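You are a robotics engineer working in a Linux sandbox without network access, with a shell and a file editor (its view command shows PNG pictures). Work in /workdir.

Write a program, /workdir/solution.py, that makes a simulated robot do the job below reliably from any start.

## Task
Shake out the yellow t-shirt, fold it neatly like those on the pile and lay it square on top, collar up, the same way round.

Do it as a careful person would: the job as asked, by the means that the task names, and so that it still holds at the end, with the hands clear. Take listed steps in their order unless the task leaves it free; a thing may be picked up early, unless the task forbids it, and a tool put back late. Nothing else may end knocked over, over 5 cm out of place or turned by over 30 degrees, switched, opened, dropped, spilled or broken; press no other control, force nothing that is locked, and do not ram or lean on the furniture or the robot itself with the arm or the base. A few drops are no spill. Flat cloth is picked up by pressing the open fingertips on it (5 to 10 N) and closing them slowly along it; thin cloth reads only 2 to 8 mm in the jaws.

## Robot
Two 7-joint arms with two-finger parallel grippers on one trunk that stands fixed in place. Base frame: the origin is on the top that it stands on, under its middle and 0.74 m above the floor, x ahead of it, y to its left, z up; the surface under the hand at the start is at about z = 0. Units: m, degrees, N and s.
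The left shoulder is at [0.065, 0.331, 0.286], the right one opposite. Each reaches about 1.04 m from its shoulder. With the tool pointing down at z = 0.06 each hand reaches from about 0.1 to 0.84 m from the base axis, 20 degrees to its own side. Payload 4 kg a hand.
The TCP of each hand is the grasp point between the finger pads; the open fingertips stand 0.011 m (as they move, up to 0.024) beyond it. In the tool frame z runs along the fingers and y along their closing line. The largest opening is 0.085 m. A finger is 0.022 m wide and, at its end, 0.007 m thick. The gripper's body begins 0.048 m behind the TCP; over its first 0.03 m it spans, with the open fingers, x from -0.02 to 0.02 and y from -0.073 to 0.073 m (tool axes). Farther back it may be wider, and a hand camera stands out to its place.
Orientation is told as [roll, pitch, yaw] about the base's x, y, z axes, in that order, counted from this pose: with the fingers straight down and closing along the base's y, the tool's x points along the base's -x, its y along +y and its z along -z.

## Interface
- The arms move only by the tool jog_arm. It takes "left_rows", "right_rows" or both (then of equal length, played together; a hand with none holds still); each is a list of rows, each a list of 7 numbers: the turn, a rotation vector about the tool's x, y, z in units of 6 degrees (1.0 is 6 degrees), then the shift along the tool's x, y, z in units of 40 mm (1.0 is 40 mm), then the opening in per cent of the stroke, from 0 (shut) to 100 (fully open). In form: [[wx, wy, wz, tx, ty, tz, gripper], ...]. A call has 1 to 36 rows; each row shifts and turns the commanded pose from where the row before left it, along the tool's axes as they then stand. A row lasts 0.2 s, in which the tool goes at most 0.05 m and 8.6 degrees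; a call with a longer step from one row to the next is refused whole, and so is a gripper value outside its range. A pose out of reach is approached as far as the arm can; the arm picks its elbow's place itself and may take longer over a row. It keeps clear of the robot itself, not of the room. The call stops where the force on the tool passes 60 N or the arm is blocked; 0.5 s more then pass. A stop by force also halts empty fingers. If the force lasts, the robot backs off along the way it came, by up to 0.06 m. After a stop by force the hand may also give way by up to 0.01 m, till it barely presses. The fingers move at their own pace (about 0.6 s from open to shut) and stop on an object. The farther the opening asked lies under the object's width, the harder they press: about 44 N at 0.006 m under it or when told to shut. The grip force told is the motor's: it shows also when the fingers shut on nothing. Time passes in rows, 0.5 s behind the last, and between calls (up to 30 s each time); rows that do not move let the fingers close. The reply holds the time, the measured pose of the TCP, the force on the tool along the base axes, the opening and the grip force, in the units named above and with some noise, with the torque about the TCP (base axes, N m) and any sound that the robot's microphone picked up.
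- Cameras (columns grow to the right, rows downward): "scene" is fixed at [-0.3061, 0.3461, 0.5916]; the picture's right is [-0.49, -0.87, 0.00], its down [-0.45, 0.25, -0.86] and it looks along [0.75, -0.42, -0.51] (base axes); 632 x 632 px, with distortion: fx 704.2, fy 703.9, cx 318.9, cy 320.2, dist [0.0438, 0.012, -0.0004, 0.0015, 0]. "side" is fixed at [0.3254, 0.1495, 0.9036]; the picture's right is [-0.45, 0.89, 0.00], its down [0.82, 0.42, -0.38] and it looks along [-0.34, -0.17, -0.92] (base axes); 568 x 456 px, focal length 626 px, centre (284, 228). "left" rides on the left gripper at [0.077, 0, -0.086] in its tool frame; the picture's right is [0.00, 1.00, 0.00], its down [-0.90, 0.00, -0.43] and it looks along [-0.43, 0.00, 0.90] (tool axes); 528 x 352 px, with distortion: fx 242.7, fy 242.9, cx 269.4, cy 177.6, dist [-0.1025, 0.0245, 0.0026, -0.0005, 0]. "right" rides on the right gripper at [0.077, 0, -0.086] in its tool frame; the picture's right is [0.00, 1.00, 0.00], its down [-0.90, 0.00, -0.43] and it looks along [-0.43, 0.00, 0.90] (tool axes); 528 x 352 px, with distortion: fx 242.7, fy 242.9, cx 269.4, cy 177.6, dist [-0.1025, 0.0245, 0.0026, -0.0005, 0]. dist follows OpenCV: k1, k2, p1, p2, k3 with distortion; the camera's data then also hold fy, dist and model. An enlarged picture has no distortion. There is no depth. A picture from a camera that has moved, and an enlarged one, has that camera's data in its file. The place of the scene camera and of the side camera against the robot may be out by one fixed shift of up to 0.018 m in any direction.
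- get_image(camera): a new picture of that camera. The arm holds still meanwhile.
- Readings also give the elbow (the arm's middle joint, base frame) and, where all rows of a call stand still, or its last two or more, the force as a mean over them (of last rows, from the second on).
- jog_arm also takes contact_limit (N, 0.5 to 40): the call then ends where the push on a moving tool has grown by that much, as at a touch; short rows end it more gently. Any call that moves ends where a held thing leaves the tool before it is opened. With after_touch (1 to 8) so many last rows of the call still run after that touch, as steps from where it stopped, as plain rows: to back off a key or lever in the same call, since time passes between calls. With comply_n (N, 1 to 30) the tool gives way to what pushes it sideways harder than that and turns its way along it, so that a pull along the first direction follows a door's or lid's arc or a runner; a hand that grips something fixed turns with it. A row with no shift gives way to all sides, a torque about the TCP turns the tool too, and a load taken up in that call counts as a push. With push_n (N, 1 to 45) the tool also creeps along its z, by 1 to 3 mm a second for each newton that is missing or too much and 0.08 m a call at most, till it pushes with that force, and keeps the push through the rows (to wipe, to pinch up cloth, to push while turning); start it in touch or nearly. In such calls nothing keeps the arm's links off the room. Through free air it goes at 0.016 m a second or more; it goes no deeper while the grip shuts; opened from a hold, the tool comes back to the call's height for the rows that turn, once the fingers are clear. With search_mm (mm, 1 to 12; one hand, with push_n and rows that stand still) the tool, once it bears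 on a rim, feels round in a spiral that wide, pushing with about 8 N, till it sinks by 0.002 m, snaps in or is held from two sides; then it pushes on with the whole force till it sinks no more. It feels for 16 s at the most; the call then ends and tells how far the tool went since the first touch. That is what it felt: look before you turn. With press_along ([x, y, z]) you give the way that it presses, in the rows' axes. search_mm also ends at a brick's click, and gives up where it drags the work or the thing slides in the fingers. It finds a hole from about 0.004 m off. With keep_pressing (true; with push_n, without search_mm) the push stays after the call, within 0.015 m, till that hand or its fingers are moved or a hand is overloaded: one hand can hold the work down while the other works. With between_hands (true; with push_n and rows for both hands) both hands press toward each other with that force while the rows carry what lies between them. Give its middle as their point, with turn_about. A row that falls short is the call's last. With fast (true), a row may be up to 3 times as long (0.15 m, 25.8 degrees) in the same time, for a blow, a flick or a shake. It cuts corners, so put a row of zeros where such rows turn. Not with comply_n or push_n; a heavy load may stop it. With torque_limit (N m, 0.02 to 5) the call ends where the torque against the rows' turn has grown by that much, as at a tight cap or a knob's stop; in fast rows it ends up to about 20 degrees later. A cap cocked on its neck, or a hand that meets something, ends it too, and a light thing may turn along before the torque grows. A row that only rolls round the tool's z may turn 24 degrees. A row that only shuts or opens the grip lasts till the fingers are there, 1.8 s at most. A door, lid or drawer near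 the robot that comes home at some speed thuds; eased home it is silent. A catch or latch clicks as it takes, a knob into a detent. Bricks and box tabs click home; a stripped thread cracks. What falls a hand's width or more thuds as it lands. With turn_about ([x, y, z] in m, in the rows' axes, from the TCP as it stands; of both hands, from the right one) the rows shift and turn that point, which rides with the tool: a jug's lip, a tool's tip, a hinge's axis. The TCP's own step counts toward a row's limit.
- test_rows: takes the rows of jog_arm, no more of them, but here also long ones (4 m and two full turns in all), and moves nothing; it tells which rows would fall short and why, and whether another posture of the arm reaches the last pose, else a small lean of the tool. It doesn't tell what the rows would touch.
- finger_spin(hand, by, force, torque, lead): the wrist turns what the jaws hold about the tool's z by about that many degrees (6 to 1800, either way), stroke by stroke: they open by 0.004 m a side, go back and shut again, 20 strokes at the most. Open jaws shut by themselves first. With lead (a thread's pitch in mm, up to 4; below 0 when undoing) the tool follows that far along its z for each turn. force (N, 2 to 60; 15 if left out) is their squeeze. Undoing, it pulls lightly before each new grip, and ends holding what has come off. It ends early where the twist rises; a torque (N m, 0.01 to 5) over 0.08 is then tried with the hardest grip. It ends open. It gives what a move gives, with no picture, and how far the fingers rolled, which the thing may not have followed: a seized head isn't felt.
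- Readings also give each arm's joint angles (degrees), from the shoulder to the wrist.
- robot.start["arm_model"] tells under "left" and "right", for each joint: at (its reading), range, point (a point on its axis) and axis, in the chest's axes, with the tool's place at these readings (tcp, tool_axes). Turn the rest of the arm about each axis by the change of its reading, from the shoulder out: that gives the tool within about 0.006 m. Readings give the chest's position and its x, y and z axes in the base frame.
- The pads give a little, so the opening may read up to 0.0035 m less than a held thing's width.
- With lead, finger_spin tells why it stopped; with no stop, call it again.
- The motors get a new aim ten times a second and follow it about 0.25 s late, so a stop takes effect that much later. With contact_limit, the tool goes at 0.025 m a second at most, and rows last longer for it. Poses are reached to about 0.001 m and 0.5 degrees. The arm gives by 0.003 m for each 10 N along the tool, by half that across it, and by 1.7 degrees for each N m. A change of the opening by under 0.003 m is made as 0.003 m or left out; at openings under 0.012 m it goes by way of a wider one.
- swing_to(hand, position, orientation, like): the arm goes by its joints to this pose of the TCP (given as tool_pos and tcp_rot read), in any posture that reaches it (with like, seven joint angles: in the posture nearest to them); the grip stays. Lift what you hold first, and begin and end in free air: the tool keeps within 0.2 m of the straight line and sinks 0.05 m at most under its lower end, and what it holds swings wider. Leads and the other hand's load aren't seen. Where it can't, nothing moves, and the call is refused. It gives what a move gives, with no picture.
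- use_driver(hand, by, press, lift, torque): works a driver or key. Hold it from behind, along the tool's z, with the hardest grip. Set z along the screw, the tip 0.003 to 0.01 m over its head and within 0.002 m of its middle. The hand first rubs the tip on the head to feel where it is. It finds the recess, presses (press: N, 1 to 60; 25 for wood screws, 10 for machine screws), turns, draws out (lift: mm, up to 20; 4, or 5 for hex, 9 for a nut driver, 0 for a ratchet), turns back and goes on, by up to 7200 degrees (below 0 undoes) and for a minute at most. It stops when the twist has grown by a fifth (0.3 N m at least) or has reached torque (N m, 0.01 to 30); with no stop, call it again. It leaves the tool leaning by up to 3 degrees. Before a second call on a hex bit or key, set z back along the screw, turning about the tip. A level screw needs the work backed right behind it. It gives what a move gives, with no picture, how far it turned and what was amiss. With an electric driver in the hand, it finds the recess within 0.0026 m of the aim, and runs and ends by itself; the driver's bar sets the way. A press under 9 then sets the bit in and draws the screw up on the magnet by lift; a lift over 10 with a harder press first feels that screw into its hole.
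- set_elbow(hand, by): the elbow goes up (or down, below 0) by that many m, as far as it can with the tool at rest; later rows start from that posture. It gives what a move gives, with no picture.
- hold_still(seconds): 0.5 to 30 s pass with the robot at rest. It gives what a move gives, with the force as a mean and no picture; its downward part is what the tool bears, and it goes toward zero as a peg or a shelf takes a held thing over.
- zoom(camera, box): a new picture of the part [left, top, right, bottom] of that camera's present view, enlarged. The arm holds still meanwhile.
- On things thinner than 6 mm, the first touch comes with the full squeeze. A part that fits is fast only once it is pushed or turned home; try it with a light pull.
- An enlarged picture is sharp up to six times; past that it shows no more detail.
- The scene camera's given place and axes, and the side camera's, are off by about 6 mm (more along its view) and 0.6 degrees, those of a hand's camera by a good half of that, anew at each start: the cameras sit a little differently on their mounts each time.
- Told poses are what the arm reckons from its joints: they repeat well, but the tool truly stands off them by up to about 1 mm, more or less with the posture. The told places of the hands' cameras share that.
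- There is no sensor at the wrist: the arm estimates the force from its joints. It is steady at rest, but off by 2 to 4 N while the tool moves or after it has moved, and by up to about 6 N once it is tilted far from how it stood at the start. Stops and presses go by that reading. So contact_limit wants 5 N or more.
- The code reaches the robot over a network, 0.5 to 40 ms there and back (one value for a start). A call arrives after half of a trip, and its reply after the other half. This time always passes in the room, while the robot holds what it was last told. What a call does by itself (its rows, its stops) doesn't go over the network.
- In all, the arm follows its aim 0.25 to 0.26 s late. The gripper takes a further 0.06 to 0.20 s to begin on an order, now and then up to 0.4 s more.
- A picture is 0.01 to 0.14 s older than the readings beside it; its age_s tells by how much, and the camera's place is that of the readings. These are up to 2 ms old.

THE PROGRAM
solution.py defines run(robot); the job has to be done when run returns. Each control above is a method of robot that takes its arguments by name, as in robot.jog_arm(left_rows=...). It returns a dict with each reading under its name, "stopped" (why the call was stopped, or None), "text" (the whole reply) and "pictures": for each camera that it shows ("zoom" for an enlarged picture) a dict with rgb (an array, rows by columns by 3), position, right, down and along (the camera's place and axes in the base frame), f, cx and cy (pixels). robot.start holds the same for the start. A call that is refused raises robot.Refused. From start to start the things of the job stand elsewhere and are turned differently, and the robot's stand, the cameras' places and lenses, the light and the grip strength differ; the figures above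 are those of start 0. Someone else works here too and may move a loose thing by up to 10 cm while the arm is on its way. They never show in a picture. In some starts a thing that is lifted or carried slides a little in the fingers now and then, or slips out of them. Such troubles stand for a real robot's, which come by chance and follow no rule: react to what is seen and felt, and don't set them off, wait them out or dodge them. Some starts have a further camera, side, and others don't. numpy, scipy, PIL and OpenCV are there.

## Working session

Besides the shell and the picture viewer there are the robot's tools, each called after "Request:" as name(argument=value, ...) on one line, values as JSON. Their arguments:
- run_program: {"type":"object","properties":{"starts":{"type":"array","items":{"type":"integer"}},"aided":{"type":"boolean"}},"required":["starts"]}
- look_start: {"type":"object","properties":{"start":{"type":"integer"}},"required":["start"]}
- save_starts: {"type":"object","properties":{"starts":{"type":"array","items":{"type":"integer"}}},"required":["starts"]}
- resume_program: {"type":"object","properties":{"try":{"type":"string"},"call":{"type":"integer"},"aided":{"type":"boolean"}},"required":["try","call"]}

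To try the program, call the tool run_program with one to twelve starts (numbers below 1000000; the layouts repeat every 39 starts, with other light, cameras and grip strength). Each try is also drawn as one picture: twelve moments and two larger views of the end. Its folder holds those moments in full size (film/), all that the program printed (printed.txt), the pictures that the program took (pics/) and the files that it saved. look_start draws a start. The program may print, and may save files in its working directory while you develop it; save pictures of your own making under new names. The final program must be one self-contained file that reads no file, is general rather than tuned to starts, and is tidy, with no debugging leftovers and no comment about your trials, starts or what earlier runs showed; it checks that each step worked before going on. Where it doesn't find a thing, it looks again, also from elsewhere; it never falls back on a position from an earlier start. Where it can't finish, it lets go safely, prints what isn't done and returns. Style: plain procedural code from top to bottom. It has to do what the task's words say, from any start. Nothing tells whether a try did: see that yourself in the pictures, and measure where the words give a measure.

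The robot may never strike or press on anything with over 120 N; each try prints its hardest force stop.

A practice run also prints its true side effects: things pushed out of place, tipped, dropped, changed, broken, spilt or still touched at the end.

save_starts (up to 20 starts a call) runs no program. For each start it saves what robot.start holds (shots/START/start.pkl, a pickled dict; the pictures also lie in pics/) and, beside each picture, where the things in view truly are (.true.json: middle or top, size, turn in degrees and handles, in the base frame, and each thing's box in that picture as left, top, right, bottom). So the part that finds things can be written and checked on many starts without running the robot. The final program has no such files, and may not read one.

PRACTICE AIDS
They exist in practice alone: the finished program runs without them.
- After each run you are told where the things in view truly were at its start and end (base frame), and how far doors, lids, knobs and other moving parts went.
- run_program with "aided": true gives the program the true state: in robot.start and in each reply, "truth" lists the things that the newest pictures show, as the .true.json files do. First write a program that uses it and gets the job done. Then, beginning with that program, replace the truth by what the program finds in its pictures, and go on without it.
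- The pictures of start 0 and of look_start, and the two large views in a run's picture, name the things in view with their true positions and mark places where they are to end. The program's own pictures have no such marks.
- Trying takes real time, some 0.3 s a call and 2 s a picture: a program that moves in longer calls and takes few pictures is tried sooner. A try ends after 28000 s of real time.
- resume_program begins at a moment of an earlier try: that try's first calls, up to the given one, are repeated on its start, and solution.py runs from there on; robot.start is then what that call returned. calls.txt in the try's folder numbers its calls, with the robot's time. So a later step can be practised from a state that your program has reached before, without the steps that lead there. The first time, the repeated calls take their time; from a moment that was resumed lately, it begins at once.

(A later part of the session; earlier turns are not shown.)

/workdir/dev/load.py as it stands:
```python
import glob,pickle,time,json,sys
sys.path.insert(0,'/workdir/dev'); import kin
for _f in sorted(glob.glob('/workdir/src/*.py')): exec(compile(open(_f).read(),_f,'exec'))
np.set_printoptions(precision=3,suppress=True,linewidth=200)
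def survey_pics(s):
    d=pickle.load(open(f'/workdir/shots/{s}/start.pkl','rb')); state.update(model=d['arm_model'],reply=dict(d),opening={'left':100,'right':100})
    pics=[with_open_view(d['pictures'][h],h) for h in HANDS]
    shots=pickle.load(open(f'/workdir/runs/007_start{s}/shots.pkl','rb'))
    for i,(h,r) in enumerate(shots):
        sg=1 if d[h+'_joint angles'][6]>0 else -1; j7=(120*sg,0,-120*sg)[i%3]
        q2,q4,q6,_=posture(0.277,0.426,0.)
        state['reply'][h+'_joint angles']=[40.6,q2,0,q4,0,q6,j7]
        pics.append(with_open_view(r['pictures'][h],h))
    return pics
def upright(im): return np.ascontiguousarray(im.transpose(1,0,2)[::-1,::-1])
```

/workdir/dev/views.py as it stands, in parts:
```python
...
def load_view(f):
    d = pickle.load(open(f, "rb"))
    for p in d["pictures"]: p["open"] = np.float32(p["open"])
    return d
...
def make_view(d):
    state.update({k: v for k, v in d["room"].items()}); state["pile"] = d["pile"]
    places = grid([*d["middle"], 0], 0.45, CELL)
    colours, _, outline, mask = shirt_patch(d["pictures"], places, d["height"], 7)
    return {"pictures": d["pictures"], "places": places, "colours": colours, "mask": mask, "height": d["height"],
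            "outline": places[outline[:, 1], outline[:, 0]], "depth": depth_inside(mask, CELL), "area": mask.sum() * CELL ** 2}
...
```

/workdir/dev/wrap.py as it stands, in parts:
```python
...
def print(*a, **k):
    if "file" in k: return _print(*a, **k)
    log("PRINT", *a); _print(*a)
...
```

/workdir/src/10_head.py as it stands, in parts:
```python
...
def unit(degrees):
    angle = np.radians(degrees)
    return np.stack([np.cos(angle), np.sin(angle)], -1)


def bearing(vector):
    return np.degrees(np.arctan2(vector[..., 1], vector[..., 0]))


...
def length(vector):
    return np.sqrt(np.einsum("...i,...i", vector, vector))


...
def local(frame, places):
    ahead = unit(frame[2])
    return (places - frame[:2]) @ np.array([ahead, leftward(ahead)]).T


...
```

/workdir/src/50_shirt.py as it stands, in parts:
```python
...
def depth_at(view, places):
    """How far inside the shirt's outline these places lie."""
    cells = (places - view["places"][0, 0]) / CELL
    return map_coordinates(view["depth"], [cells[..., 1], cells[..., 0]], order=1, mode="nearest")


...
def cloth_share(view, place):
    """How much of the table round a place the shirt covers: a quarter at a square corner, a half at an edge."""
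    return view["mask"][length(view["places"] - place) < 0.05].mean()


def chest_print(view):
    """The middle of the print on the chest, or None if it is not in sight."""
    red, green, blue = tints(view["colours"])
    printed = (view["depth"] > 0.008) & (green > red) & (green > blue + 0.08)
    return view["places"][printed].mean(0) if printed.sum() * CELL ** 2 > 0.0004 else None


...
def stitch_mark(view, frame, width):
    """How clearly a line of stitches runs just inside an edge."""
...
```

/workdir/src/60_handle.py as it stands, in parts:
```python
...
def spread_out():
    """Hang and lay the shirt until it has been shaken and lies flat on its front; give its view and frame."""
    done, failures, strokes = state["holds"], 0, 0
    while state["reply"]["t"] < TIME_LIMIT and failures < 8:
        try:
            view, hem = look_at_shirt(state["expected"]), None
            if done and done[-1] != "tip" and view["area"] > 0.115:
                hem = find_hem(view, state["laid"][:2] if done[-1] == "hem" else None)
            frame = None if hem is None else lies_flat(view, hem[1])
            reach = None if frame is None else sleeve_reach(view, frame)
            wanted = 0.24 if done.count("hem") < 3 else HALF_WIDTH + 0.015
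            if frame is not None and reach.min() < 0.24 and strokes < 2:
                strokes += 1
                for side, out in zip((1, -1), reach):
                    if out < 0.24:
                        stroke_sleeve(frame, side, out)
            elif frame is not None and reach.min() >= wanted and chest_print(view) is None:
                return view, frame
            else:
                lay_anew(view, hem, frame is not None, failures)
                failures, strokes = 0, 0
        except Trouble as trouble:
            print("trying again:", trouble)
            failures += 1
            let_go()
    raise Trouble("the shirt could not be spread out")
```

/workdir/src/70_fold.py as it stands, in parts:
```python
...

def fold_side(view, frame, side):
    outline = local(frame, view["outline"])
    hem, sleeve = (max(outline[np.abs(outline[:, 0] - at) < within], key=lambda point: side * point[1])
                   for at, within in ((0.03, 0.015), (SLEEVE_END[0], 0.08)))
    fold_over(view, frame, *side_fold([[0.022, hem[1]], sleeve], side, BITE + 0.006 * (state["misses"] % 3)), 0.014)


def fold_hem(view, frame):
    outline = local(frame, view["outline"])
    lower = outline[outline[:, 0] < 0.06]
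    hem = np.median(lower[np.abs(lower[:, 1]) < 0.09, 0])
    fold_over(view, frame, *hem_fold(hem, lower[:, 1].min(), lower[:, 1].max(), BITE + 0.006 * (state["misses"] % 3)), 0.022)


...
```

```bash
cd /workdir && cat dev/views.py && cat dev/mock.py && cat dev/t5.py && ls runs | tr '\n' ' ' | cut -c1-2000
```

```text
# contact sheet of top views: python3 dev/views.py out run_dir [run_dir...]
import sys, glob, pickle
exec(open("dev/load.py").read())
def load_view(f):
    d = pickle.load(open(f, "rb"))
    for p in d["pictures"]: p["open"] = np.float32(p["open"])
    return d
def tile(d, half=0.36, px=300, label=""):
    places = grid([*d["middle"], -90], half, 2 * half / px)[::-1]   # x up, y left
    places = np.ascontiguousarray(places)
    img, _ = top_view(d["pictures"], places, d["height"])
    t = d["truth"].get("yellow t-shirt")
    def pix(p):
        q = local(np.r_[d["middle"], -90], np.array(p[:2]))
        return int((q[0] + half) / (2 * half) * px), int((half - q[1]) / (2 * half) * px)
    img = np.ascontiguousarray(img)
    if t:
        for c, col in zip(t["own_corners"], [(255, 0, 0), (0, 0, 255), (0, 255, 255), (255, 0, 255)]):
            cv2.circle(img, pix(c), 4, col, 1)
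        cv2.circle(img, pix(t["neck"]), 4, (255, 255, 255), 1)
    cv2.putText(img, label, (2, 12), 0, 0.42, (255, 255, 255), 1)
    return img
def make_view(d):
    state.update({k: v for k, v in d["room"].items()}); state["pile"] = d["pile"]
    places = grid([*d["middle"], 0], 0.45, CELL)
    colours, _, outline, mask = shirt_patch(d["pictures"], places, d["height"], 7)
    return {"pictures": d["pictures"], "places": places, "colours": colours, "mask": mask, "height": d["height"],
            "outline": places[outline[:, 1], outline[:, 0]], "depth": depth_inside(mask, CELL), "area": mask.sum() * CELL ** 2}
if __name__ == "__main__":
    rows = []
    cols = int(sys.argv[2]); px = int(sys.argv[3])
    tiles = []
    for r in sys.argv[4:]:
        fs = sorted(glob.glob(r + "/view*.pkl")) if not r.endswith(".pkl") else [r]
        for f in fs:
            d = load_view(f)
            tiles.append(tile(d, px=px, label="%s v%s %s #%d" % (f.split("start")[-1].split("/")[0], f[-6:-4], d["tag"], d["call"])))
        if not r.endswith(".pkl"):
            while len(tiles) % cols: tiles.append(np.zeros_like(tiles[0]))
    while len(tiles) % cols: tiles.append(np.zeros_like(tiles[0]))
    sheet = np.vstack([np.hstack(tiles[i:i + cols]) for i in range(0, len(tiles), cols)])
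    cv2.imwrite(sys.argv[1], sheet[..., ::-1])
# kinematic mock with a crude renderer and scripted cloth: catches crashes and reach errors without the simulator
import sys,os,pickle,json,time,numpy as np,cv2
sys.path.insert(0,'/workdir/dev'); import kin
from scipy.spatial.transform import Rotation as Rot
PILES={3:(-0.16,-0.23,-45),9:(-0.16,-0.5,-45),27:(-0.28,-0.04,-90),23:(0.97,0.047,90),30:(0.87,0.047,90),28:(0.613,-0.335,45)}
SHAPE=np.array([[0,.17],[.27,.17],[.28,.22],[.365,.265],[.43,.16],[.468,.05],[.468,-.05],[.43,-.16],[.365,-.265],[.28,-.22],[.27,-.17],[0,-.17]])
class Robot:
    class Refused(Exception): pass
    def __init__(s,st,g):
        s.G=g; s.start=pickle.load(open(f'/workdir/shots/{st}/start.pkl','rb')); s.M=s.start['arm_model']; s.t=0; s.awake=0
        T={t['name']:t for c in ('left','right','scene') for t in json.load(open(f'/workdir/shots/{st}/pics/000_{c}.true.json'))['things']}
        r=T.get('folded red t-shirt'); s.P=np.array(PILES.get(st) or (*r['centre'][:2],r['yaw']+90),float)
        c=np.array(T['yellow t-shirt']['centre'][:2]); s.poly=c+0.1*g['unit'](np.arange(0,360,30)); s.own=np.tile(c,(4,1)); s.neck=c; s.z=0.02
        s.q={h:np.array(s.start[h+'_joint angles']) for h in s.M}; s.g={h:0.085 for h in s.M}
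        s.c={h:kin.fk(s.M[h],s.q[h])[:2] for h in s.M}; s.rays={}; s.cam={h:s.start['pictures'][h] for h in s.M}
        s.start=dict(s.rep(),arm_model=s.M,pictures={h:s.render(h) for h in s.M})
    def render(s,h):
        G=s.G; p=dict(s.cam[h]); c,R=s.c[h]; a=np.arctan2(.43,.9); C=np.array([[0,1,0],[-np.cos(a),0,-np.sin(a)],[-np.sin(a),0,np.cos(a)]])@R.T
        p.update(position=c+R@[0.077,0,-0.086],right=C[0],down=C[1],along=C[2])
        if h not in s.rays:
            uv=np.float32(np.indices((352,528))[::-1].reshape(2,-1).T); K=np.array([[p['f'],0,p['cx']],[0,p['fy'],p['cy']],[0,0,1]])
            s.rays[h]=np.c_[cv2.undistortPoints(uv[:,None],K,np.array(p['dist']))[:,0],np.ones(len(uv))]
        d=s.rays[h]@C; d[:,2]=np.minimum(d[:,2],-1e-3)
        hit=lambda z:p['position'][:2]+d[:,:2]*((z-p['position'][2])/d[:,2])[:,None]
        L=G['local'](s.P,hit(0)); im=np.tile(np.uint8([110,65,35]),(len(d),1)); im[L[:,0]>0.4]=(150,130,105)
        im[(L[:,0]<0.386)&(L[:,0]>-0.44)&(L[:,1]<0.99)&(L[:,1]>-0.31)]=(80,100,125)
        L=G['local'](s.P,hit(0.055)); m=(np.abs(L[:,0])<0.114)&(np.abs(L[:,1])<0.102); im[m]=(150,60,50); im[m&(np.abs(np.hypot(L[:,0]-0.105,L[:,1])-0.055)<0.003)]=(135,54,45)
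        M=cv2.fillPoly(np.zeros((1300,1300),np.uint8),[np.int32((s.poly+1.3)/0.002)],1); k=np.clip((hit(s.z)+1.3)/0.002,0,1299).astype(int); im[M[k[:,1],k[:,0]]>0]=(190,135,35)
        p['rgb']=im.reshape(352,528,3); return p
    def truth(s): return [dict(name='yellow t-shirt',own_corners=np.c_[s.own,np.zeros(4)].round(3).tolist(),neck=[*s.neck.round(3),0],lies_open=0,top_z=0)]
    def rep(s):
        r={'t':round(s.t,1),'text':'','stopped':None,'chest position':[0,0,0.2858],'truth':s.truth()}
        for h in s.M:
            p,R,pts,_=kin.fk(s.M[h],s.q[h]); r[h+'_tool_pos']=p.tolist(); r[h+'_tcp_rot']=Rot.from_matrix(R@kin.R0).as_euler('xyz',degrees=True).tolist()
            r[h+'_joint angles']=s.q[h].tolist(); r[h+'_grip_width']=max(s.g[h],0.006); r[h+'_elbow']=pts[3].tolist(); r[h+'_wrist_force']=0; r[h+'_grip_force']=0
        return r
    def jog_arm(s,left_rows=None,right_rows=None,fast=False,**kw):
        R_={h:r for h,r in (('left',left_rows),('right',right_rows)) if r is not None}; n=len(next(iter(R_.values()))); assert 1<=n<=36 and all(len(r)==n for r in R_.values()); stop=None; said=set()
        if 'contact_limit' in kw: n=1; stop='touch'; R_={h:[[*((0.3 if len(R_)==2 else 1)*np.array(r[0][:6])),r[0][6]]] for h,r in R_.items()}
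        for i in range(n):
            for h,rows in R_.items():
                p,R=s.c[h]; w=np.array(rows[i]); k=3 if fast else 1
                assert np.linalg.norm(w[:3])*6<=8.6*k and np.linalg.norm(w[3:6])*0.04<=0.05*k and 0<=w[6]<=100,w
                p=p+R@w[3:6]*0.04; R=R@Rot.from_rotvec(w[:3]*6,degrees=True).as_matrix(); q=s.q[h].copy(); q[[2,4]]*=0.85
                s.q[h],e=kin.ik(s.M[h],q,p,R); s.g[h]=w[6]*0.00085; s.c[h]=(p,R)
                if e>0.004 and h not in said: print('MOCK short',s.t,h,p.round(2),s.q[h].round()); said.add(h)
            G=s.G; A={}
            for h in s.M:
                p,R,pts,_=kin.fk(s.M[h],s.q[h]); A[h]=np.vstack([np.linspace(pts[1],pts[3],5),np.linspace(pts[3],pts[5],4),np.linspace(pts[5],p-0.08*R[:,2],4),p+R@[0.07,0,-0.086],p+R@[0.06,0,-0.17]])
                wall=0.40-G['local'](s.P,A[h][3:,:2])[:,0].max()-0.045; post=G['gap_to_line'](A[h],np.array([-0.035,0,0.1]),np.array([-0.15,0,0.85])).min()-0.07
                if min(wall,post)<0.015 and 'w' not in said: print('MOCK wall/post',s.t,h,round(wall,3),round(post,3),p.round(2)); said.add('w')
            gap=np.linalg.norm(A['left'][:,None]-A['right'],axis=-1).min()-0.095
            if gap<0.005 and 'a' not in said: print('MOCK arms',s.t,round(gap,3),s.c['left'][0].round(2),s.c['right'][0].round(2),np.unravel_index(np.linalg.norm(A['left'][:,None]-A['right'],axis=-1).argmin(),(15,15)),s.q['left'].round(),s.q['right'].round()); said.add('a')
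        if 'push_n' in kw:
            for h in R_:
                p,R=s.c[h]; p=p-[0,0,0.009]; s.c[h]=(p,R); s.q[h]=kin.ik(s.M[h],s.q[h],p,R)[0]
        s.t+=0.5+0.2*n
        if min(s.g.values())==0: s.awake+=0.5+0.2*n
        return dict(s.rep(),stopped=stop)
    def swing_to(s,hand,position,orientation,like):
        R=Rot.from_euler('xyz',orientation,degrees=True).as_matrix()@kin.R0
        s.q[hand],e=kin.ik(s.M[hand],like,np.array(position),R); s.c[hand]=(np.array(position),R); s.t+=5
        if e>0.004 or np.abs(s.q[hand]-like).max()>15: 0 and print('MOCK swing',hand,position,e,s.q[hand].round(),np.round(like))
        return s.rep()
    def get_image(s,camera): return {'pictures':{camera:s.render(camera if camera in s.M else 'left')},'truth':s.truth()}
    def zoom(s,camera,box): p=s.render(camera); return {'pictures':{'zoom':p}}
    def hold_still(s,seconds): return s.rep()
    def set_elbow(s,hand,by): print('MOCK elbow',s.t,hand); return s.rep()
def script(g,R):
    placed,st=g['placed'],g['state']; rel=g['release']; S={'n':0,'hem':None,'front':False}
    def release(hands,onward,*a,**k):
        import inspect; names=[f.function for f in inspect.stack()]; P=np.array([g['where'](h)[:2] for h in hands]); fr=np.r_[P.mean(0),g['bearing'](-np.array(onward))]; R.z=0.004
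        if 'lay_in_line' in names:
            R.poly=placed(fr,[[-.02,0],[.2,.06],[.48,0],[.2,-.06]]); S['hem']=None
        elif 'lay_by_tips' in names:
            R.poly=placed(fr,[[-.01,.25],[.06,.17],[.32,.17],[.32,-.17],[.06,-.17],[-.01,-.25]]); S['hem']=(placed(fr,[[.32,-.17],[.32,.17]]),np.r_[placed(fr,[[.32,0]])[0],fr[2]+180])
        elif 'lay_by_hem' in names:
            S['f']=fr=np.r_[placed(fr,[[-0.03,0]])[0],fr[2]]; R.poly=placed(fr,np.clip(SHAPE,[-1,-.21],[1,.21])); S['hem']=(placed(fr,[[0,.17],[0,-.17]]),fr); S['n']=0
        elif 'fold_over' in names:
            L=g['local'](S['f'],R.poly); S['n']+=1; mid=g['local'](S['f'],P.mean(0)+np.array(onward)*-9)
            if S['n']<3: L[:,1]=np.minimum(L[:,1],.103) if mid[1]>0 else np.maximum(L[:,1],-.103)
            else: L[:,0]=np.maximum(L[:,0],.23)
            R.poly=placed(S['f'],L)
        else:
            R.poly=placed(fr,[[-.04,.1],[.19,.1],[.19,-.1],[-.04,-.1]]); R.z=0.075; S['front']=True; print('placed',len(hands),'hands',g['local'](R.P,R.poly).round(3).tolist())
        rel(hands,onward,*a,**k)
    ss=g['stroke_sleeve']
    def stroke(*a): ss(*a); R.poly=placed(S['f'],SHAPE)
    g['stroke_sleeve']=stroke
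    g['release']=release; g['find_hem']=lambda v,h:S['hem']; g['chest_print']=lambda v:placed(R.P,[[-0.06,0]])[0] if S['front'] else None
if __name__=='__main__':
  src=open('/workdir/solution.py').read()
  for st in map(int,sys.argv[1:]):
    os.makedirs(f'/tmp/mock_start{st}',exist_ok=True); os.chdir(f'/tmp/mock_start{st}'); t=time.time(); print('== start',st)
    g={}; exec(compile(src,'/workdir/solution.py','exec'),g); R=Robot(st,g); script(g,R); g['run'](R); print('sim time',round(R.t),'holding',round(R.awake),'real',round(time.time()-t))
exec(open('/workdir/dev/t3.py').read().split("if __name__")[0])
LAY.update({22:(0.297,-0.42,0),8:(0.297,-0.32,0),24:(0.347,-0.42,0),9:(-0.16,-0.5,-45),23:(0.97,0.047,90),30:(0.87,0.047,90)})
SHAPE=np.array([[0,.17],[.27,.17],[.28,.22],[.365,.265],[.43,.16],[.475,.05],[.475,-.05],[.43,-.16],[.365,-.265],[.28,-.22],[.27,-.17],[0,-.17]])
state['holds']=[]; ims=[]; state['dice']=np.random.default_rng(0)
for s,P in LAY.items():
    if len(sys.argv)>1 and str(s) not in sys.argv[1:]: continue
    true_room(P); state['pile']['size']=np.array([0.232,0.208]); t=time.time(); frames,cost=flat_places(); t1=time.time()-t
    im,px=canvas()
    for side,col in ((-1,(255,255,0)),):
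        grips=[(np.array([0.35,0.15]),0.),(np.array([0.35,-0.15]),0.)]
        ways=[laying(frames,*grips[::o],side*o,0.3,LENGTH-BITE) for o in (1,-1)]
        n,paths=easiest(ways,cost); f=frames[n]; out=[pose_costs(paths).max()]
        half=0.1065
        for (a,b),lay in [(side_fold([[0.022, sd * HALF_WIDTH], SLEEVE_END * [1, sd]], sd),0.014) for sd in (1,-1)]+[(hem_fold(0,-half,half),0.022)]:
            out.append(pose_costs(easiest(share_out(folding(f[None],a,b,lay)))[1]).max())
        g=np.r_[placed(f,[[SHOULDERS-0.04,0]])[0],f[2]]
        pc=pose_costs(easiest(sum(map(share_out,carrying(g[None],0.19,0.24)),[]))[1])
        print(s,f,'clutter %.2f'%clutter(placed(f,SHAPE)),'lay/folds',np.round(out,2),'carry',pc.round(2),'%.0f %.0f'%(t1,time.time()-t))
        cv2.polylines(im,[px(placed(f,SHAPE))],True,col,1)
    im=upright(im); cv2.putText(im,str(s),(5,25),0,0.8,(255,255,255),2); ims.append(cv2.resize(im,(320,320),interpolation=cv2.INTER_AREA))
while len(ims)%6: ims.append(ims[0]*0)
cv2.imwrite('v/t5_%s.png'%sys.argv[1],np.vstack([np.hstack(ims[i:i+6]) for i in range(0,len(ims),6)])[:,:,::-1])
002_start1 004_start2 005_start11 005_start19 005_start2 006_start10 006_start11 006_start13 006_start19 006_start2 006_start26 006_start31 006_start8 007_start0 007_start11 007_start12 007_start16 007_start18 007_start23 007_start27 007_start28 007_start3 007_start30 007_start5 007_start9 008_start0 009_start3 010_start2 011_start10 011_start11 011_start13 011_start16 011_start17 011_start2 011_start22 011_start24 011_start4 011_start5 011_start7 011_start8 012_start0 012_start12 012_start17 012_start19 012_start22 012_start23 012_start27 012_start3 012_start30 012_start4 012_start8 012_start9 013_start10 013_start11 013_start16 013_start17 013_start2 013_start22 013_start24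 013_start30 013_start4 013_start5 013_start7 013_start8 014_start11 014_start24 014_start25 014_start26 014_start29 014_start4 015_start41 015_start43 015_start44 015_start46 015_start47 015_start50 015_start52 015_start55 015_start56 015_start61 015_start63 015_start69 016_start4 017_start4 018_start4 019_start4 020_start4 
```

```bash
cd /workdir && for d in runs/015_*; do echo "== $d: $(grep -E 'DONE|PRINT' $d/log.txt | sed -E 's/^ *([0-9]+) +[0-9]+ #[0-9]+ (DONE|PRINT) //' | sed -E 's/lay_in_line/L/; s/lay_by_tips/T/; s/lay_by_hem/H/; s/stroke_sleeve/s/; s/fold_side/FS/; s/fold_hem/FH/; s/trying again: /!/' | cut -c1-40 | tr '\n' ' ')"; done
```

```text
== runs/015_start41: L L !the left hand did not get to its place L !the left hand did not get to its place while letting go: the arm was stopped: s L !the left hand did not get to its place L L !the left hand did not get to its place L T T H s s 
== runs/015_start43: L L T T T !the arms have no room for the next step !the arms have no room for the next step T H !the arms have no room for the next step !the arms have no room for the next step T T H s s H 
== runs/015_start44: L L T T H H T !the arms have no room for the next step s s !the right hand did not get to its place while letting go: the right hand did not while letting go: the right hand did not while letting go: the right hand did not while letting go: the right hand did not T H H L 
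== runs/015_start46: L L T L T T T L T T T H H 
== runs/015_start47: L L T H s H s s T H FS FS !the right hand did not get to its place !the right hand did not get to its place !the right hand did not get to its place !the right hand did not get to its place !the right hand did not get to its place !the right hand did not get to its place !the right hand did not get to its place !the right hand did not get to its place not done: the shirt could not be folded  L 
== runs/015_start50: L L T T T L T T !the arms have no room for the next step T H !the right hand did not get to its place !the left hand did not get to its place T !the arms have no room for the next step T 
== runs/015_start52: L L T T !the arms have no room for the next step !the arms have no room for the next step !the arms have no room for the next step L T H s s s H s T H H s s s s 
== runs/015_start55: L L !the cloth is not in the fingers L T T H !the left hand did not get to its place while letting go: the left hand did not  !the arms have no room for the next step T s s !the arms have no room for the next step !the arms have no room for the next step T H T T 
== runs/015_start56: L L !the right hand did not get to its place T T H s s FS FS FH !the arms have no room for the next step !the arms have no room for the next step !the arms have no room for the next step !the pile and its collar were not made o !the arms have no room for the next step !the arms have no room for the next step !the arms have no room for the next step not done: the shirt could not be folded  L L 
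== runs/015_start61: L L T !the cloth is not in the fingers L !the arm was stopped: stopped in row 17  L !the left hand did not get to its place L L T T T H H s s 
== runs/015_start63: L L T T L T T T H s s s H s s T H s s 
== runs/015_start69: L L T T T H H T H H s s s FS FS not done: the shirt could not be folded  L 
```

```bash
cd /workdir && cat dev/load.py && python3 dev/views.py v/a.png 8 220 runs/015_start43 runs/015_start50 runs/015_start63 && python3 - <<'E'
import pickle
d=pickle.load(open('/workdir/runs/013_start4/view06.pkl','rb')); print(d['truth']['yellow t-shirt'])
E
```

```text
import glob,pickle,time,json,sys
sys.path.insert(0,'/workdir/dev'); import kin
for _f in sorted(glob.glob('/workdir/src/*.py')): exec(compile(open(_f).read(),_f,'exec'))
np.set_printoptions(precision=3,suppress=True,linewidth=200)
def survey_pics(s):
    d=pickle.load(open(f'/workdir/shots/{s}/start.pkl','rb')); state.update(model=d['arm_model'],reply=dict(d),opening={'left':100,'right':100})
    pics=[with_open_view(d['pictures'][h],h) for h in HANDS]
    shots=pickle.load(open(f'/workdir/runs/007_start{s}/shots.pkl','rb'))
    for i,(h,r) in enumerate(shots):
        sg=1 if d[h+'_joint angles'][6]>0 else -1; j7=(120*sg,0,-120*sg)[i%3]
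        q2,q4,q6,_=posture(0.277,0.426,0.)
        state['reply'][h+'_joint angles']=[40.6,q2,0,q4,0,q6,j7]
        pics.append(with_open_view(r['pictures'][h],h))
    return pics
def upright(im): return np.ascontiguousarray(im.transpose(1,0,2)[::-1,::-1])
{'name': 'yellow t-shirt', 'centre': [0.343, 0.116, 0.004], 'corners': [[0.502, -0.127, 0.007], [0.622, 0.248, 0.013], [0.32, 0.423, 0.002], [0.085, 0.085, 0.009]], 'top_z': 0.026, 'own_corners': [[0.32, 0.423, 0.002], [0.622, 0.248, 0.013], [0.502, -0.127, 0.007], [0.14, 0.078, 0.013]], 'lies_open': 0.95, 'neck': [0.223, -0.066, 0.002]}
```

View /workdir/v/a.png

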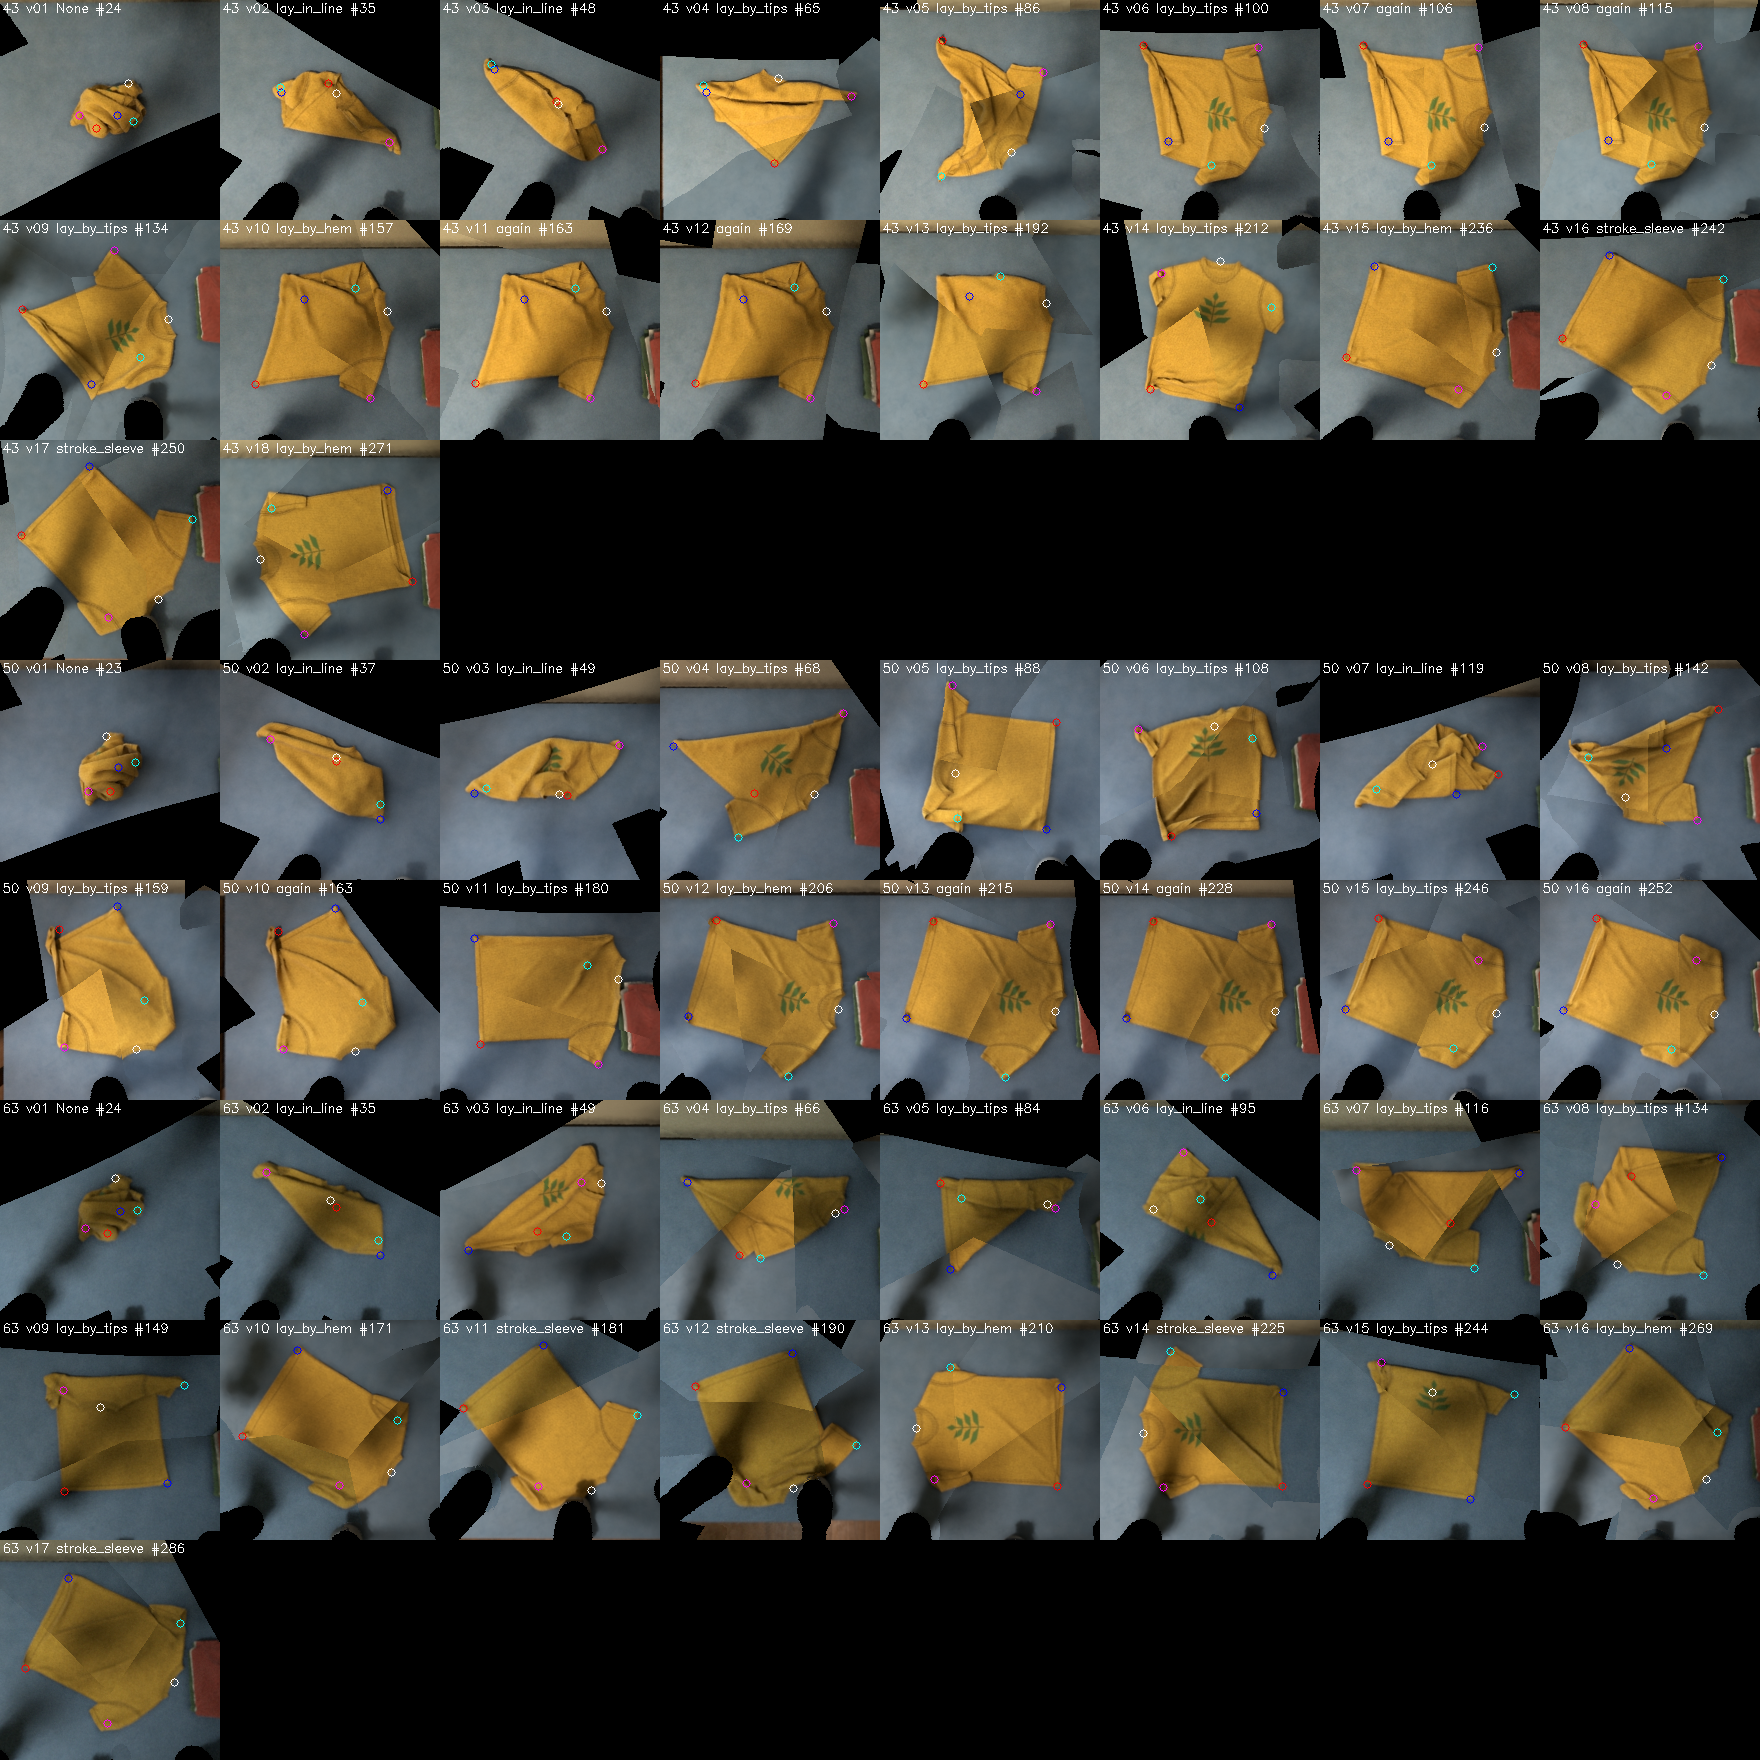

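```bash
cd /workdir && cat > dev/h1.py <<'E'
# features of all candidate edges in all recorded views
exec(open("dev/views.py").read().split("if __name__")[0])
import os
rows=[]; slimv={}
for f in sorted(glob.glob("runs/01[1345]_start*/view*.pkl")):
    try: d=load_view(f)
    except Exception as e: print(f,e); continue
    if d["tag"] not in ("lay_by_tips","lay_by_hem","lay_in_line","again","stroke_sleeve") or d["height"]>0.005: continue
    t=d["truth"].get("yellow t-shirt")
    if not t: continue
    v=make_view(d); own=np.array(t["own_corners"])[:,:2]
    k=d.get("keep") or {}
    slimv[f]=dict(outline=v["outline"],area=v["area"],own=own,neck=t["neck"],tag=d["tag"],laid=k.get("laid"),holds=list(k.get("holds") or []),open=t["lies_open"],printed=chest_print(v) is not None)
    outline=v["outline"]
    for ends in sorted({tuple((outline @ unit(turn + np.array([-45, 45])).T).argmax(0)) for turn in range(0, 360, 10)}):
        c=outline[list(ends)]; w=length(c[1]-c[0])
        if not 0.25<w<0.42: continue
        fr=np.r_[c.mean(0),bearing(c[1]-c[0])+90]
        err=min(length(c-own[:2]).max(),length(c-own[1::-1]).max())
        rows.append(dict(f=f,tag=d["tag"],err=err,w=w,bow=np.abs(depth_at(v,np.linspace(*c,20))).max(),mark=stitch_mark(v,fr,w),share=[cloth_share(v,x) for x in c],area=v["area"],bulge=local(fr,outline)[:,0].min(),c=c,
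                         deep=local(fr,outline)[:,0].max(),laid=k.get("laid")))
pickle.dump((rows,slimv),open("/tmp/h1.pkl","wb")); print(len(rows),len(slimv))
E
time python3 dev/h1.py
```

```text
3703 302
real	0m57.960s
user	0m56.404s
sys	0m1.674s
```

```bash
cd /workdir && cat > dev/h2.py <<'E'
import pickle,numpy as np
from collections import defaultdict
rows,V=pickle.load(open("/tmp/h1.pkl","rb"))
by=defaultdict(list)
for r in rows: by[r["f"]].append(r)
def score(r):
    m=min(r["mark"],0.08)-abs(r["w"]-0.335)-max(r["bow"]-0.01,0)-0.3*max(max(r["share"])-0.33,0)
    return m if r["bulge"]>-0.09 else -1
for f,rs in by.items():
    if V[f]["tag"] not in("lay_by_tips","lay_in_line"): continue
    good=min(rs,key=lambda r:r["err"]); best=max(rs,key=score)
    g=[r for r in rs if r["err"]<0.03]
    if g: good=max(g,key=score)
    s=lambda r:"err %.3f w %.3f bow %.3f mark %.3f sh %.2f %.2f sc %.3f"%(r["err"],r["w"],r["bow"],r["mark"],*r["share"],score(r))
    if good["err"]<0.03: print(f[5:-4].replace("start","").replace("view",""),V[f]["tag"][-4:],"A%.3f"%V[f]["area"],"HEM ",s(good), "" if best["err"]<0.03 else "BUT "+s(best))
    elif score(best)>0.0: print(f[5:-4].replace("start","").replace("view",""),V[f]["tag"][-4:],"A%.3f"%V[f]["area"],"   false",s(best))
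E
python3 dev/h2.py
```

```text
011_10/04 line A0.051    false err 0.287 w 0.317 bow 0.021 mark 0.092 sh 0.29 0.44 sc 0.018
011_10/09 line A0.056    false err 0.218 w 0.350 bow 0.021 mark 0.074 sh 0.23 0.38 sc 0.034
011_13/02 line A0.047    false err 0.207 w 0.318 bow 0.026 mark 0.075 sh 0.38 0.31 sc 0.026
011_13/06 line A0.051    false err 0.323 w 0.357 bow 0.022 mark 0.128 sh 0.46 0.37 sc 0.005
011_4/03 line A0.064    false err 0.323 w 0.372 bow 0.025 mark 0.063 sh 0.32 0.21 sc 0.011
011_7/03 line A0.042    false err 0.339 w 0.372 bow 0.021 mark 0.171 sh 0.34 0.35 sc 0.027
013_10/05 tips A0.159 HEM  err 0.011 w 0.322 bow 0.009 mark 0.002 sh 0.28 0.25 sc -0.011 
013_10/06 tips A0.156 HEM  err 0.004 w 0.332 bow 0.005 mark 0.117 sh 0.29 0.28 sc 0.077 
013_11/02 line A0.064    false err 0.302 w 0.312 bow 0.035 mark 0.350 sh 0.39 0.21 sc 0.014
013_11/04 tips A0.133 HEM  err 0.011 w 0.340 bow 0.006 mark 0.081 sh 0.31 0.27 sc 0.075 
013_11/07 tips A0.145 HEM  err 0.011 w 0.340 bow 0.005 mark 0.010 sh 0.30 0.29 sc 0.005 
013_11/08 tips A0.139 HEM  err 0.028 w 0.301 bow 0.011 mark 0.073 sh 0.37 0.29 sc 0.027 BUT err 0.038 w 0.310 bow 0.013 mark 0.073 sh 0.35 0.29 sc 0.040
013_11/11 tips A0.126 HEM  err 0.008 w 0.342 bow 0.012 mark 0.077 sh 0.24 0.27 sc 0.069 
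013_16/03 tips A0.124 HEM  err 0.011 w 0.332 bow 0.009 mark 0.014 sh 0.32 0.27 sc 0.012 
013_16/04 tips A0.146 HEM  err 0.019 w 0.336 bow 0.009 mark 0.072 sh 0.27 0.29 sc 0.071 
013_17/02 line A0.065    false err 0.267 w 0.349 bow 0.028 mark 0.577 sh 0.41 0.22 sc 0.026
013_17/05 tips A0.141 HEM  err 0.010 w 0.332 bow 0.011 mark 0.116 sh 0.30 0.28 sc 0.076 
013_17/12 line A0.063 HEM  err 0.015 w 0.295 bow 0.010 mark 0.137 sh 0.34 0.24 sc 0.037 
013_2/05 tips A0.140 HEM  err 0.014 w 0.335 bow 0.010 mark 0.108 sh 0.30 0.30 sc 0.080 
013_22/02 line A0.051    false err 0.318 w 0.327 bow 0.020 mark 0.048 sh 0.21 0.40 sc 0.010
013_22/05 tips A0.084 HEM  err 0.027 w 0.303 bow 0.040 mark 0.026 sh 0.40 0.28 sc -0.057 BUT err 0.310 w 0.336 bow 0.011 mark 0.111 sh 0.29 0.40 sc 0.058
013_22/08 tips A0.126 HEM  err 0.006 w 0.335 bow 0.007 mark 0.089 sh 0.29 0.29 sc 0.080 
013_22/09 line A0.052 HEM  err 0.025 w 0.306 bow 0.018 mark 0.007 sh 0.14 0.34 sc -0.034 
013_22/11 tips A0.155 HEM  err 0.004 w 0.286 bow 0.014 mark 0.070 sh 0.20 0.38 sc 0.002 
013_22/12 tips A0.160 HEM  err 0.008 w 0.333 bow 0.007 mark 0.097 sh 0.30 0.30 sc 0.078 
013_24/05 tips A0.132 HEM  err 0.009 w 0.334 bow 0.012 mark 0.096 sh 0.29 0.31 sc 0.077 
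013_24/09 tips A0.098    false err 0.055 w 0.352 bow 0.038 mark 0.071 sh 0.31 0.13 sc 0.026
013_24/12 tips A0.158 HEM  err 0.003 w 0.349 bow 0.007 mark 0.097 sh 0.28 0.29 sc 0.066 
013_30/03 line A0.066    false err 0.396 w 0.391 bow 0.015 mark 0.094 sh 0.22 0.39 sc 0.002
013_30/05 tips A0.133 HEM  err 0.008 w 0.346 bow 0.006 mark 0.117 sh 0.29 0.28 sc 0.069 
013_4/04 tips A0.164 HEM  err 0.017 w 0.334 bow 0.006 mark 0.100 sh 0.30 0.29 sc 0.079 
013_5/04 tips A0.148 HEM  err 0.007 w 0.334 bow 0.009 mark 0.000 sh 0.28 0.29 sc -0.001 
013_5/05 tips A0.144 HEM  err 0.016 w 0.302 bow 0.007 mark 0.103 sh 0.28 0.32 sc 0.047 BUT err 0.033 w 0.317 bow 0.012 mark 0.098 sh 0.28 0.35 sc 0.054
013_8/03 tips A0.065 HEM  err 0.005 w 0.336 bow 0.011 mark 0.046 sh 0.33 0.30 sc 0.043 
013_8/07 tips A0.070    false err 0.036 w 0.360 bow 0.031 mark 0.073 sh 0.21 0.30 sc 0.028
013_8/14 line A0.062 HEM  err 0.026 w 0.291 bow 0.020 mark 0.019 sh 0.42 0.16 sc -0.061 
015_41/07 line A0.055 HEM  err 0.009 w 0.266 bow 0.016 mark 0.080 sh 0.19 0.41 sc -0.019 
015_41/08 line A0.058    false err 0.071 w 0.335 bow 0.022 mark 0.036 sh 0.25 0.37 sc 0.011
015_41/10 tips A0.130 HEM  err 0.007 w 0.318 bow 0.003 mark 0.118 sh 0.32 0.28 sc 0.063 
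015_43/04 tips A0.077    false err 0.037 w 0.366 bow 0.027 mark 0.079 sh 0.21 0.29 sc 0.030
015_43/05 tips A0.091    false err 0.111 w 0.357 bow 0.032 mark 0.060 sh 0.29 0.20 sc 0.016
015_43/06 tips A0.138    false err 0.047 w 0.365 bow 0.009 mark 0.054 sh 0.17 0.35 sc 0.019
015_43/09 tips A0.135    false err 0.045 w 0.362 bow 0.008 mark 0.083 sh 0.23 0.30 sc 0.053
015_43/14 tips A0.164 HEM  err 0.018 w 0.317 bow 0.006 mark 0.079 sh 0.28 0.31 sc 0.061 
015_44/02 line A0.069    false err 0.259 w 0.313 bow 0.024 mark 0.180 sh 0.41 0.28 sc 0.019
015_44/03 line A0.092 HEM  err 0.013 w 0.319 bow 0.010 mark 0.049 sh 0.20 0.30 sc 0.032 
015_44/04 tips A0.094 HEM  err 0.011 w 0.331 bow 0.007 mark 0.090 sh 0.29 0.27 sc 0.076 
015_44/05 tips A0.150 HEM  err 0.021 w 0.315 bow 0.010 mark 0.087 sh 0.29 0.31 sc 0.060 
015_44/08 tips A0.165 HEM  err 0.015 w 0.327 bow 0.013 mark 0.094 sh 0.33 0.39 sc 0.049 
015_44/12 tips A0.155 HEM  err 0.024 w 0.332 bow 0.019 mark 0.081 sh 0.36 0.33 sc 0.060 
015_44/15 line A0.067    false err 0.210 w 0.317 bow 0.025 mark 0.055 sh 0.27 0.34 sc 0.018
015_46/03 line A0.055    false err 0.354 w 0.373 bow 0.014 mark 0.188 sh 0.37 0.35 sc 0.025
015_46/10 tips A0.092 HEM  err 0.010 w 0.317 bow 0.015 mark 0.092 sh 0.29 0.15 sc 0.057 
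015_46/12 tips A0.153    false err 0.049 w 0.319 bow 0.010 mark 0.075 sh 0.24 0.30 sc 0.059
015_47/03 line A0.058    false err 0.091 w 0.333 bow 0.033 mark 0.058 sh 0.42 0.22 sc 0.006
015_47/04 tips A0.143 HEM  err 0.006 w 0.335 bow 0.007 mark 0.080 sh 0.31 0.28 sc 0.079 
015_47/10 tips A0.140 HEM  err 0.007 w 0.338 bow 0.007 mark 0.085 sh 0.29 0.32 sc 0.077 
015_50/03 line A0.065 HEM  err 0.026 w 0.351 bow 0.023 mark 0.011 sh 0.16 0.36 sc -0.028 
015_50/05 tips A0.144 HEM  err 0.012 w 0.342 bow 0.007 mark 0.022 sh 0.30 0.30 sc 0.015 
015_50/06 tips A0.139    false err 0.048 w 0.310 bow 0.025 mark 0.051 sh 0.27 0.29 sc 0.011
015_50/09 tips A0.141    false err 0.385 w 0.376 bow 0.026 mark 0.082 sh 0.28 0.33 sc 0.022
015_50/11 tips A0.164 HEM  err 0.013 w 0.342 bow 0.004 mark 0.097 sh 0.26 0.28 sc 0.073 
015_50/15 tips A0.172 HEM  err 0.012 w 0.334 bow 0.008 mark 0.052 sh 0.27 0.27 sc 0.051 
015_52/03 line A0.065 HEM  err 0.010 w 0.326 bow 0.010 mark 0.096 sh 0.17 0.28 sc 0.071 
015_52/10 tips A0.129 HEM  err 0.007 w 0.334 bow 0.007 mark 0.103 sh 0.32 0.28 sc 0.079 
015_52/16 tips A0.144 HEM  err 0.009 w 0.336 bow 0.005 mark 0.089 sh 0.30 0.28 sc 0.079 
015_55/02 line A0.059    false err 0.315 w 0.314 bow 0.015 mark 0.058 sh 0.20 0.35 sc 0.026
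015_55/05 tips A0.081 HEM  err 0.013 w 0.291 bow 0.010 mark 0.110 sh 0.31 0.18 sc 0.036 
015_55/06 tips A0.152 HEM  err 0.027 w 0.305 bow 0.011 mark 0.120 sh 0.31 0.35 sc 0.044 
015_55/10 tips A0.161 HEM  err 0.014 w 0.337 bow 0.004 mark 0.104 sh 0.26 0.26 sc 0.078 
015_55/14 tips A0.153 HEM  err 0.024 w 0.323 bow 0.015 mark 0.076 sh 0.31 0.32 sc 0.059 
015_55/16 tips A0.156 HEM  err 0.029 w 0.305 bow 0.012 mark 0.000 sh 0.29 0.24 sc -0.032 BUT err 0.032 w 0.308 bow 0.008 mark 0.000 sh 0.31 0.24 sc -0.027
015_55/17 tips A0.141 HEM  err 0.014 w 0.341 bow 0.011 mark 0.119 sh 0.31 0.32 sc 0.074 
015_56/06 tips A0.148 HEM  err 0.011 w 0.310 bow 0.009 mark 0.078 sh 0.32 0.21 sc 0.053 
015_56/20 line A0.061    false err 0.223 w 0.355 bow 0.031 mark 0.172 sh 0.39 0.33 sc 0.022
015_61/06 line A0.065    false err 0.332 w 0.325 bow 0.027 mark 0.130 sh 0.18 0.48 sc 0.009
015_61/10 tips A0.161 HEM  err 0.013 w 0.292 bow 0.025 mark 0.021 sh 0.32 0.30 sc -0.038 BUT err 0.465 w 0.333 bow 0.028 mark 0.013 sh 0.24 0.38 sc -0.021
015_61/11 tips A0.134 HEM  err 0.008 w 0.334 bow 0.008 mark 0.105 sh 0.31 0.29 sc 0.079 
015_63/02 line A0.061    false err 0.292 w 0.346 bow 0.038 mark 0.259 sh 0.43 0.23 sc 0.010
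015_63/04 tips A0.094 HEM  err 0.022 w 0.327 bow 0.011 mark 0.071 sh 0.15 0.31 sc 0.062 
015_63/05 tips A0.069 HEM  err 0.018 w 0.309 bow 0.015 mark 0.063 sh 0.27 0.24 sc 0.031 
015_63/09 tips A0.132 HEM  err 0.008 w 0.342 bow 0.011 mark 0.052 sh 0.29 0.30 sc 0.044 
015_63/15 tips A0.144 HEM  err 0.008 w 0.337 bow 0.007 mark 0.069 sh 0.30 0.32 sc 0.067 
015_69/03 line A0.080 HEM  err 0.023 w 0.302 bow 0.013 mark 0.071 sh 0.22 0.28 sc 0.034 BUT err 0.031 w 0.303 bow 0.012 mark 0.073 sh 0.23 0.29 sc 0.039
015_69/04 tips A0.101 HEM  err 0.019 w 0.296 bow 0.013 mark 0.069 sh 0.25 0.39 sc 0.009 BUT err 0.063 w 0.364 bow 0.014 mark 0.055 sh 0.23 0.31 sc 0.022
015_69/06 tips A0.122    false err 0.041 w 0.285 bow 0.007 mark 0.088 sh 0.33 0.27 sc 0.030
015_69/09 tips A0.126 HEM  err 0.018 w 0.328 bow 0.009 mark 0.102 sh 0.29 0.32 sc 0.073 
```

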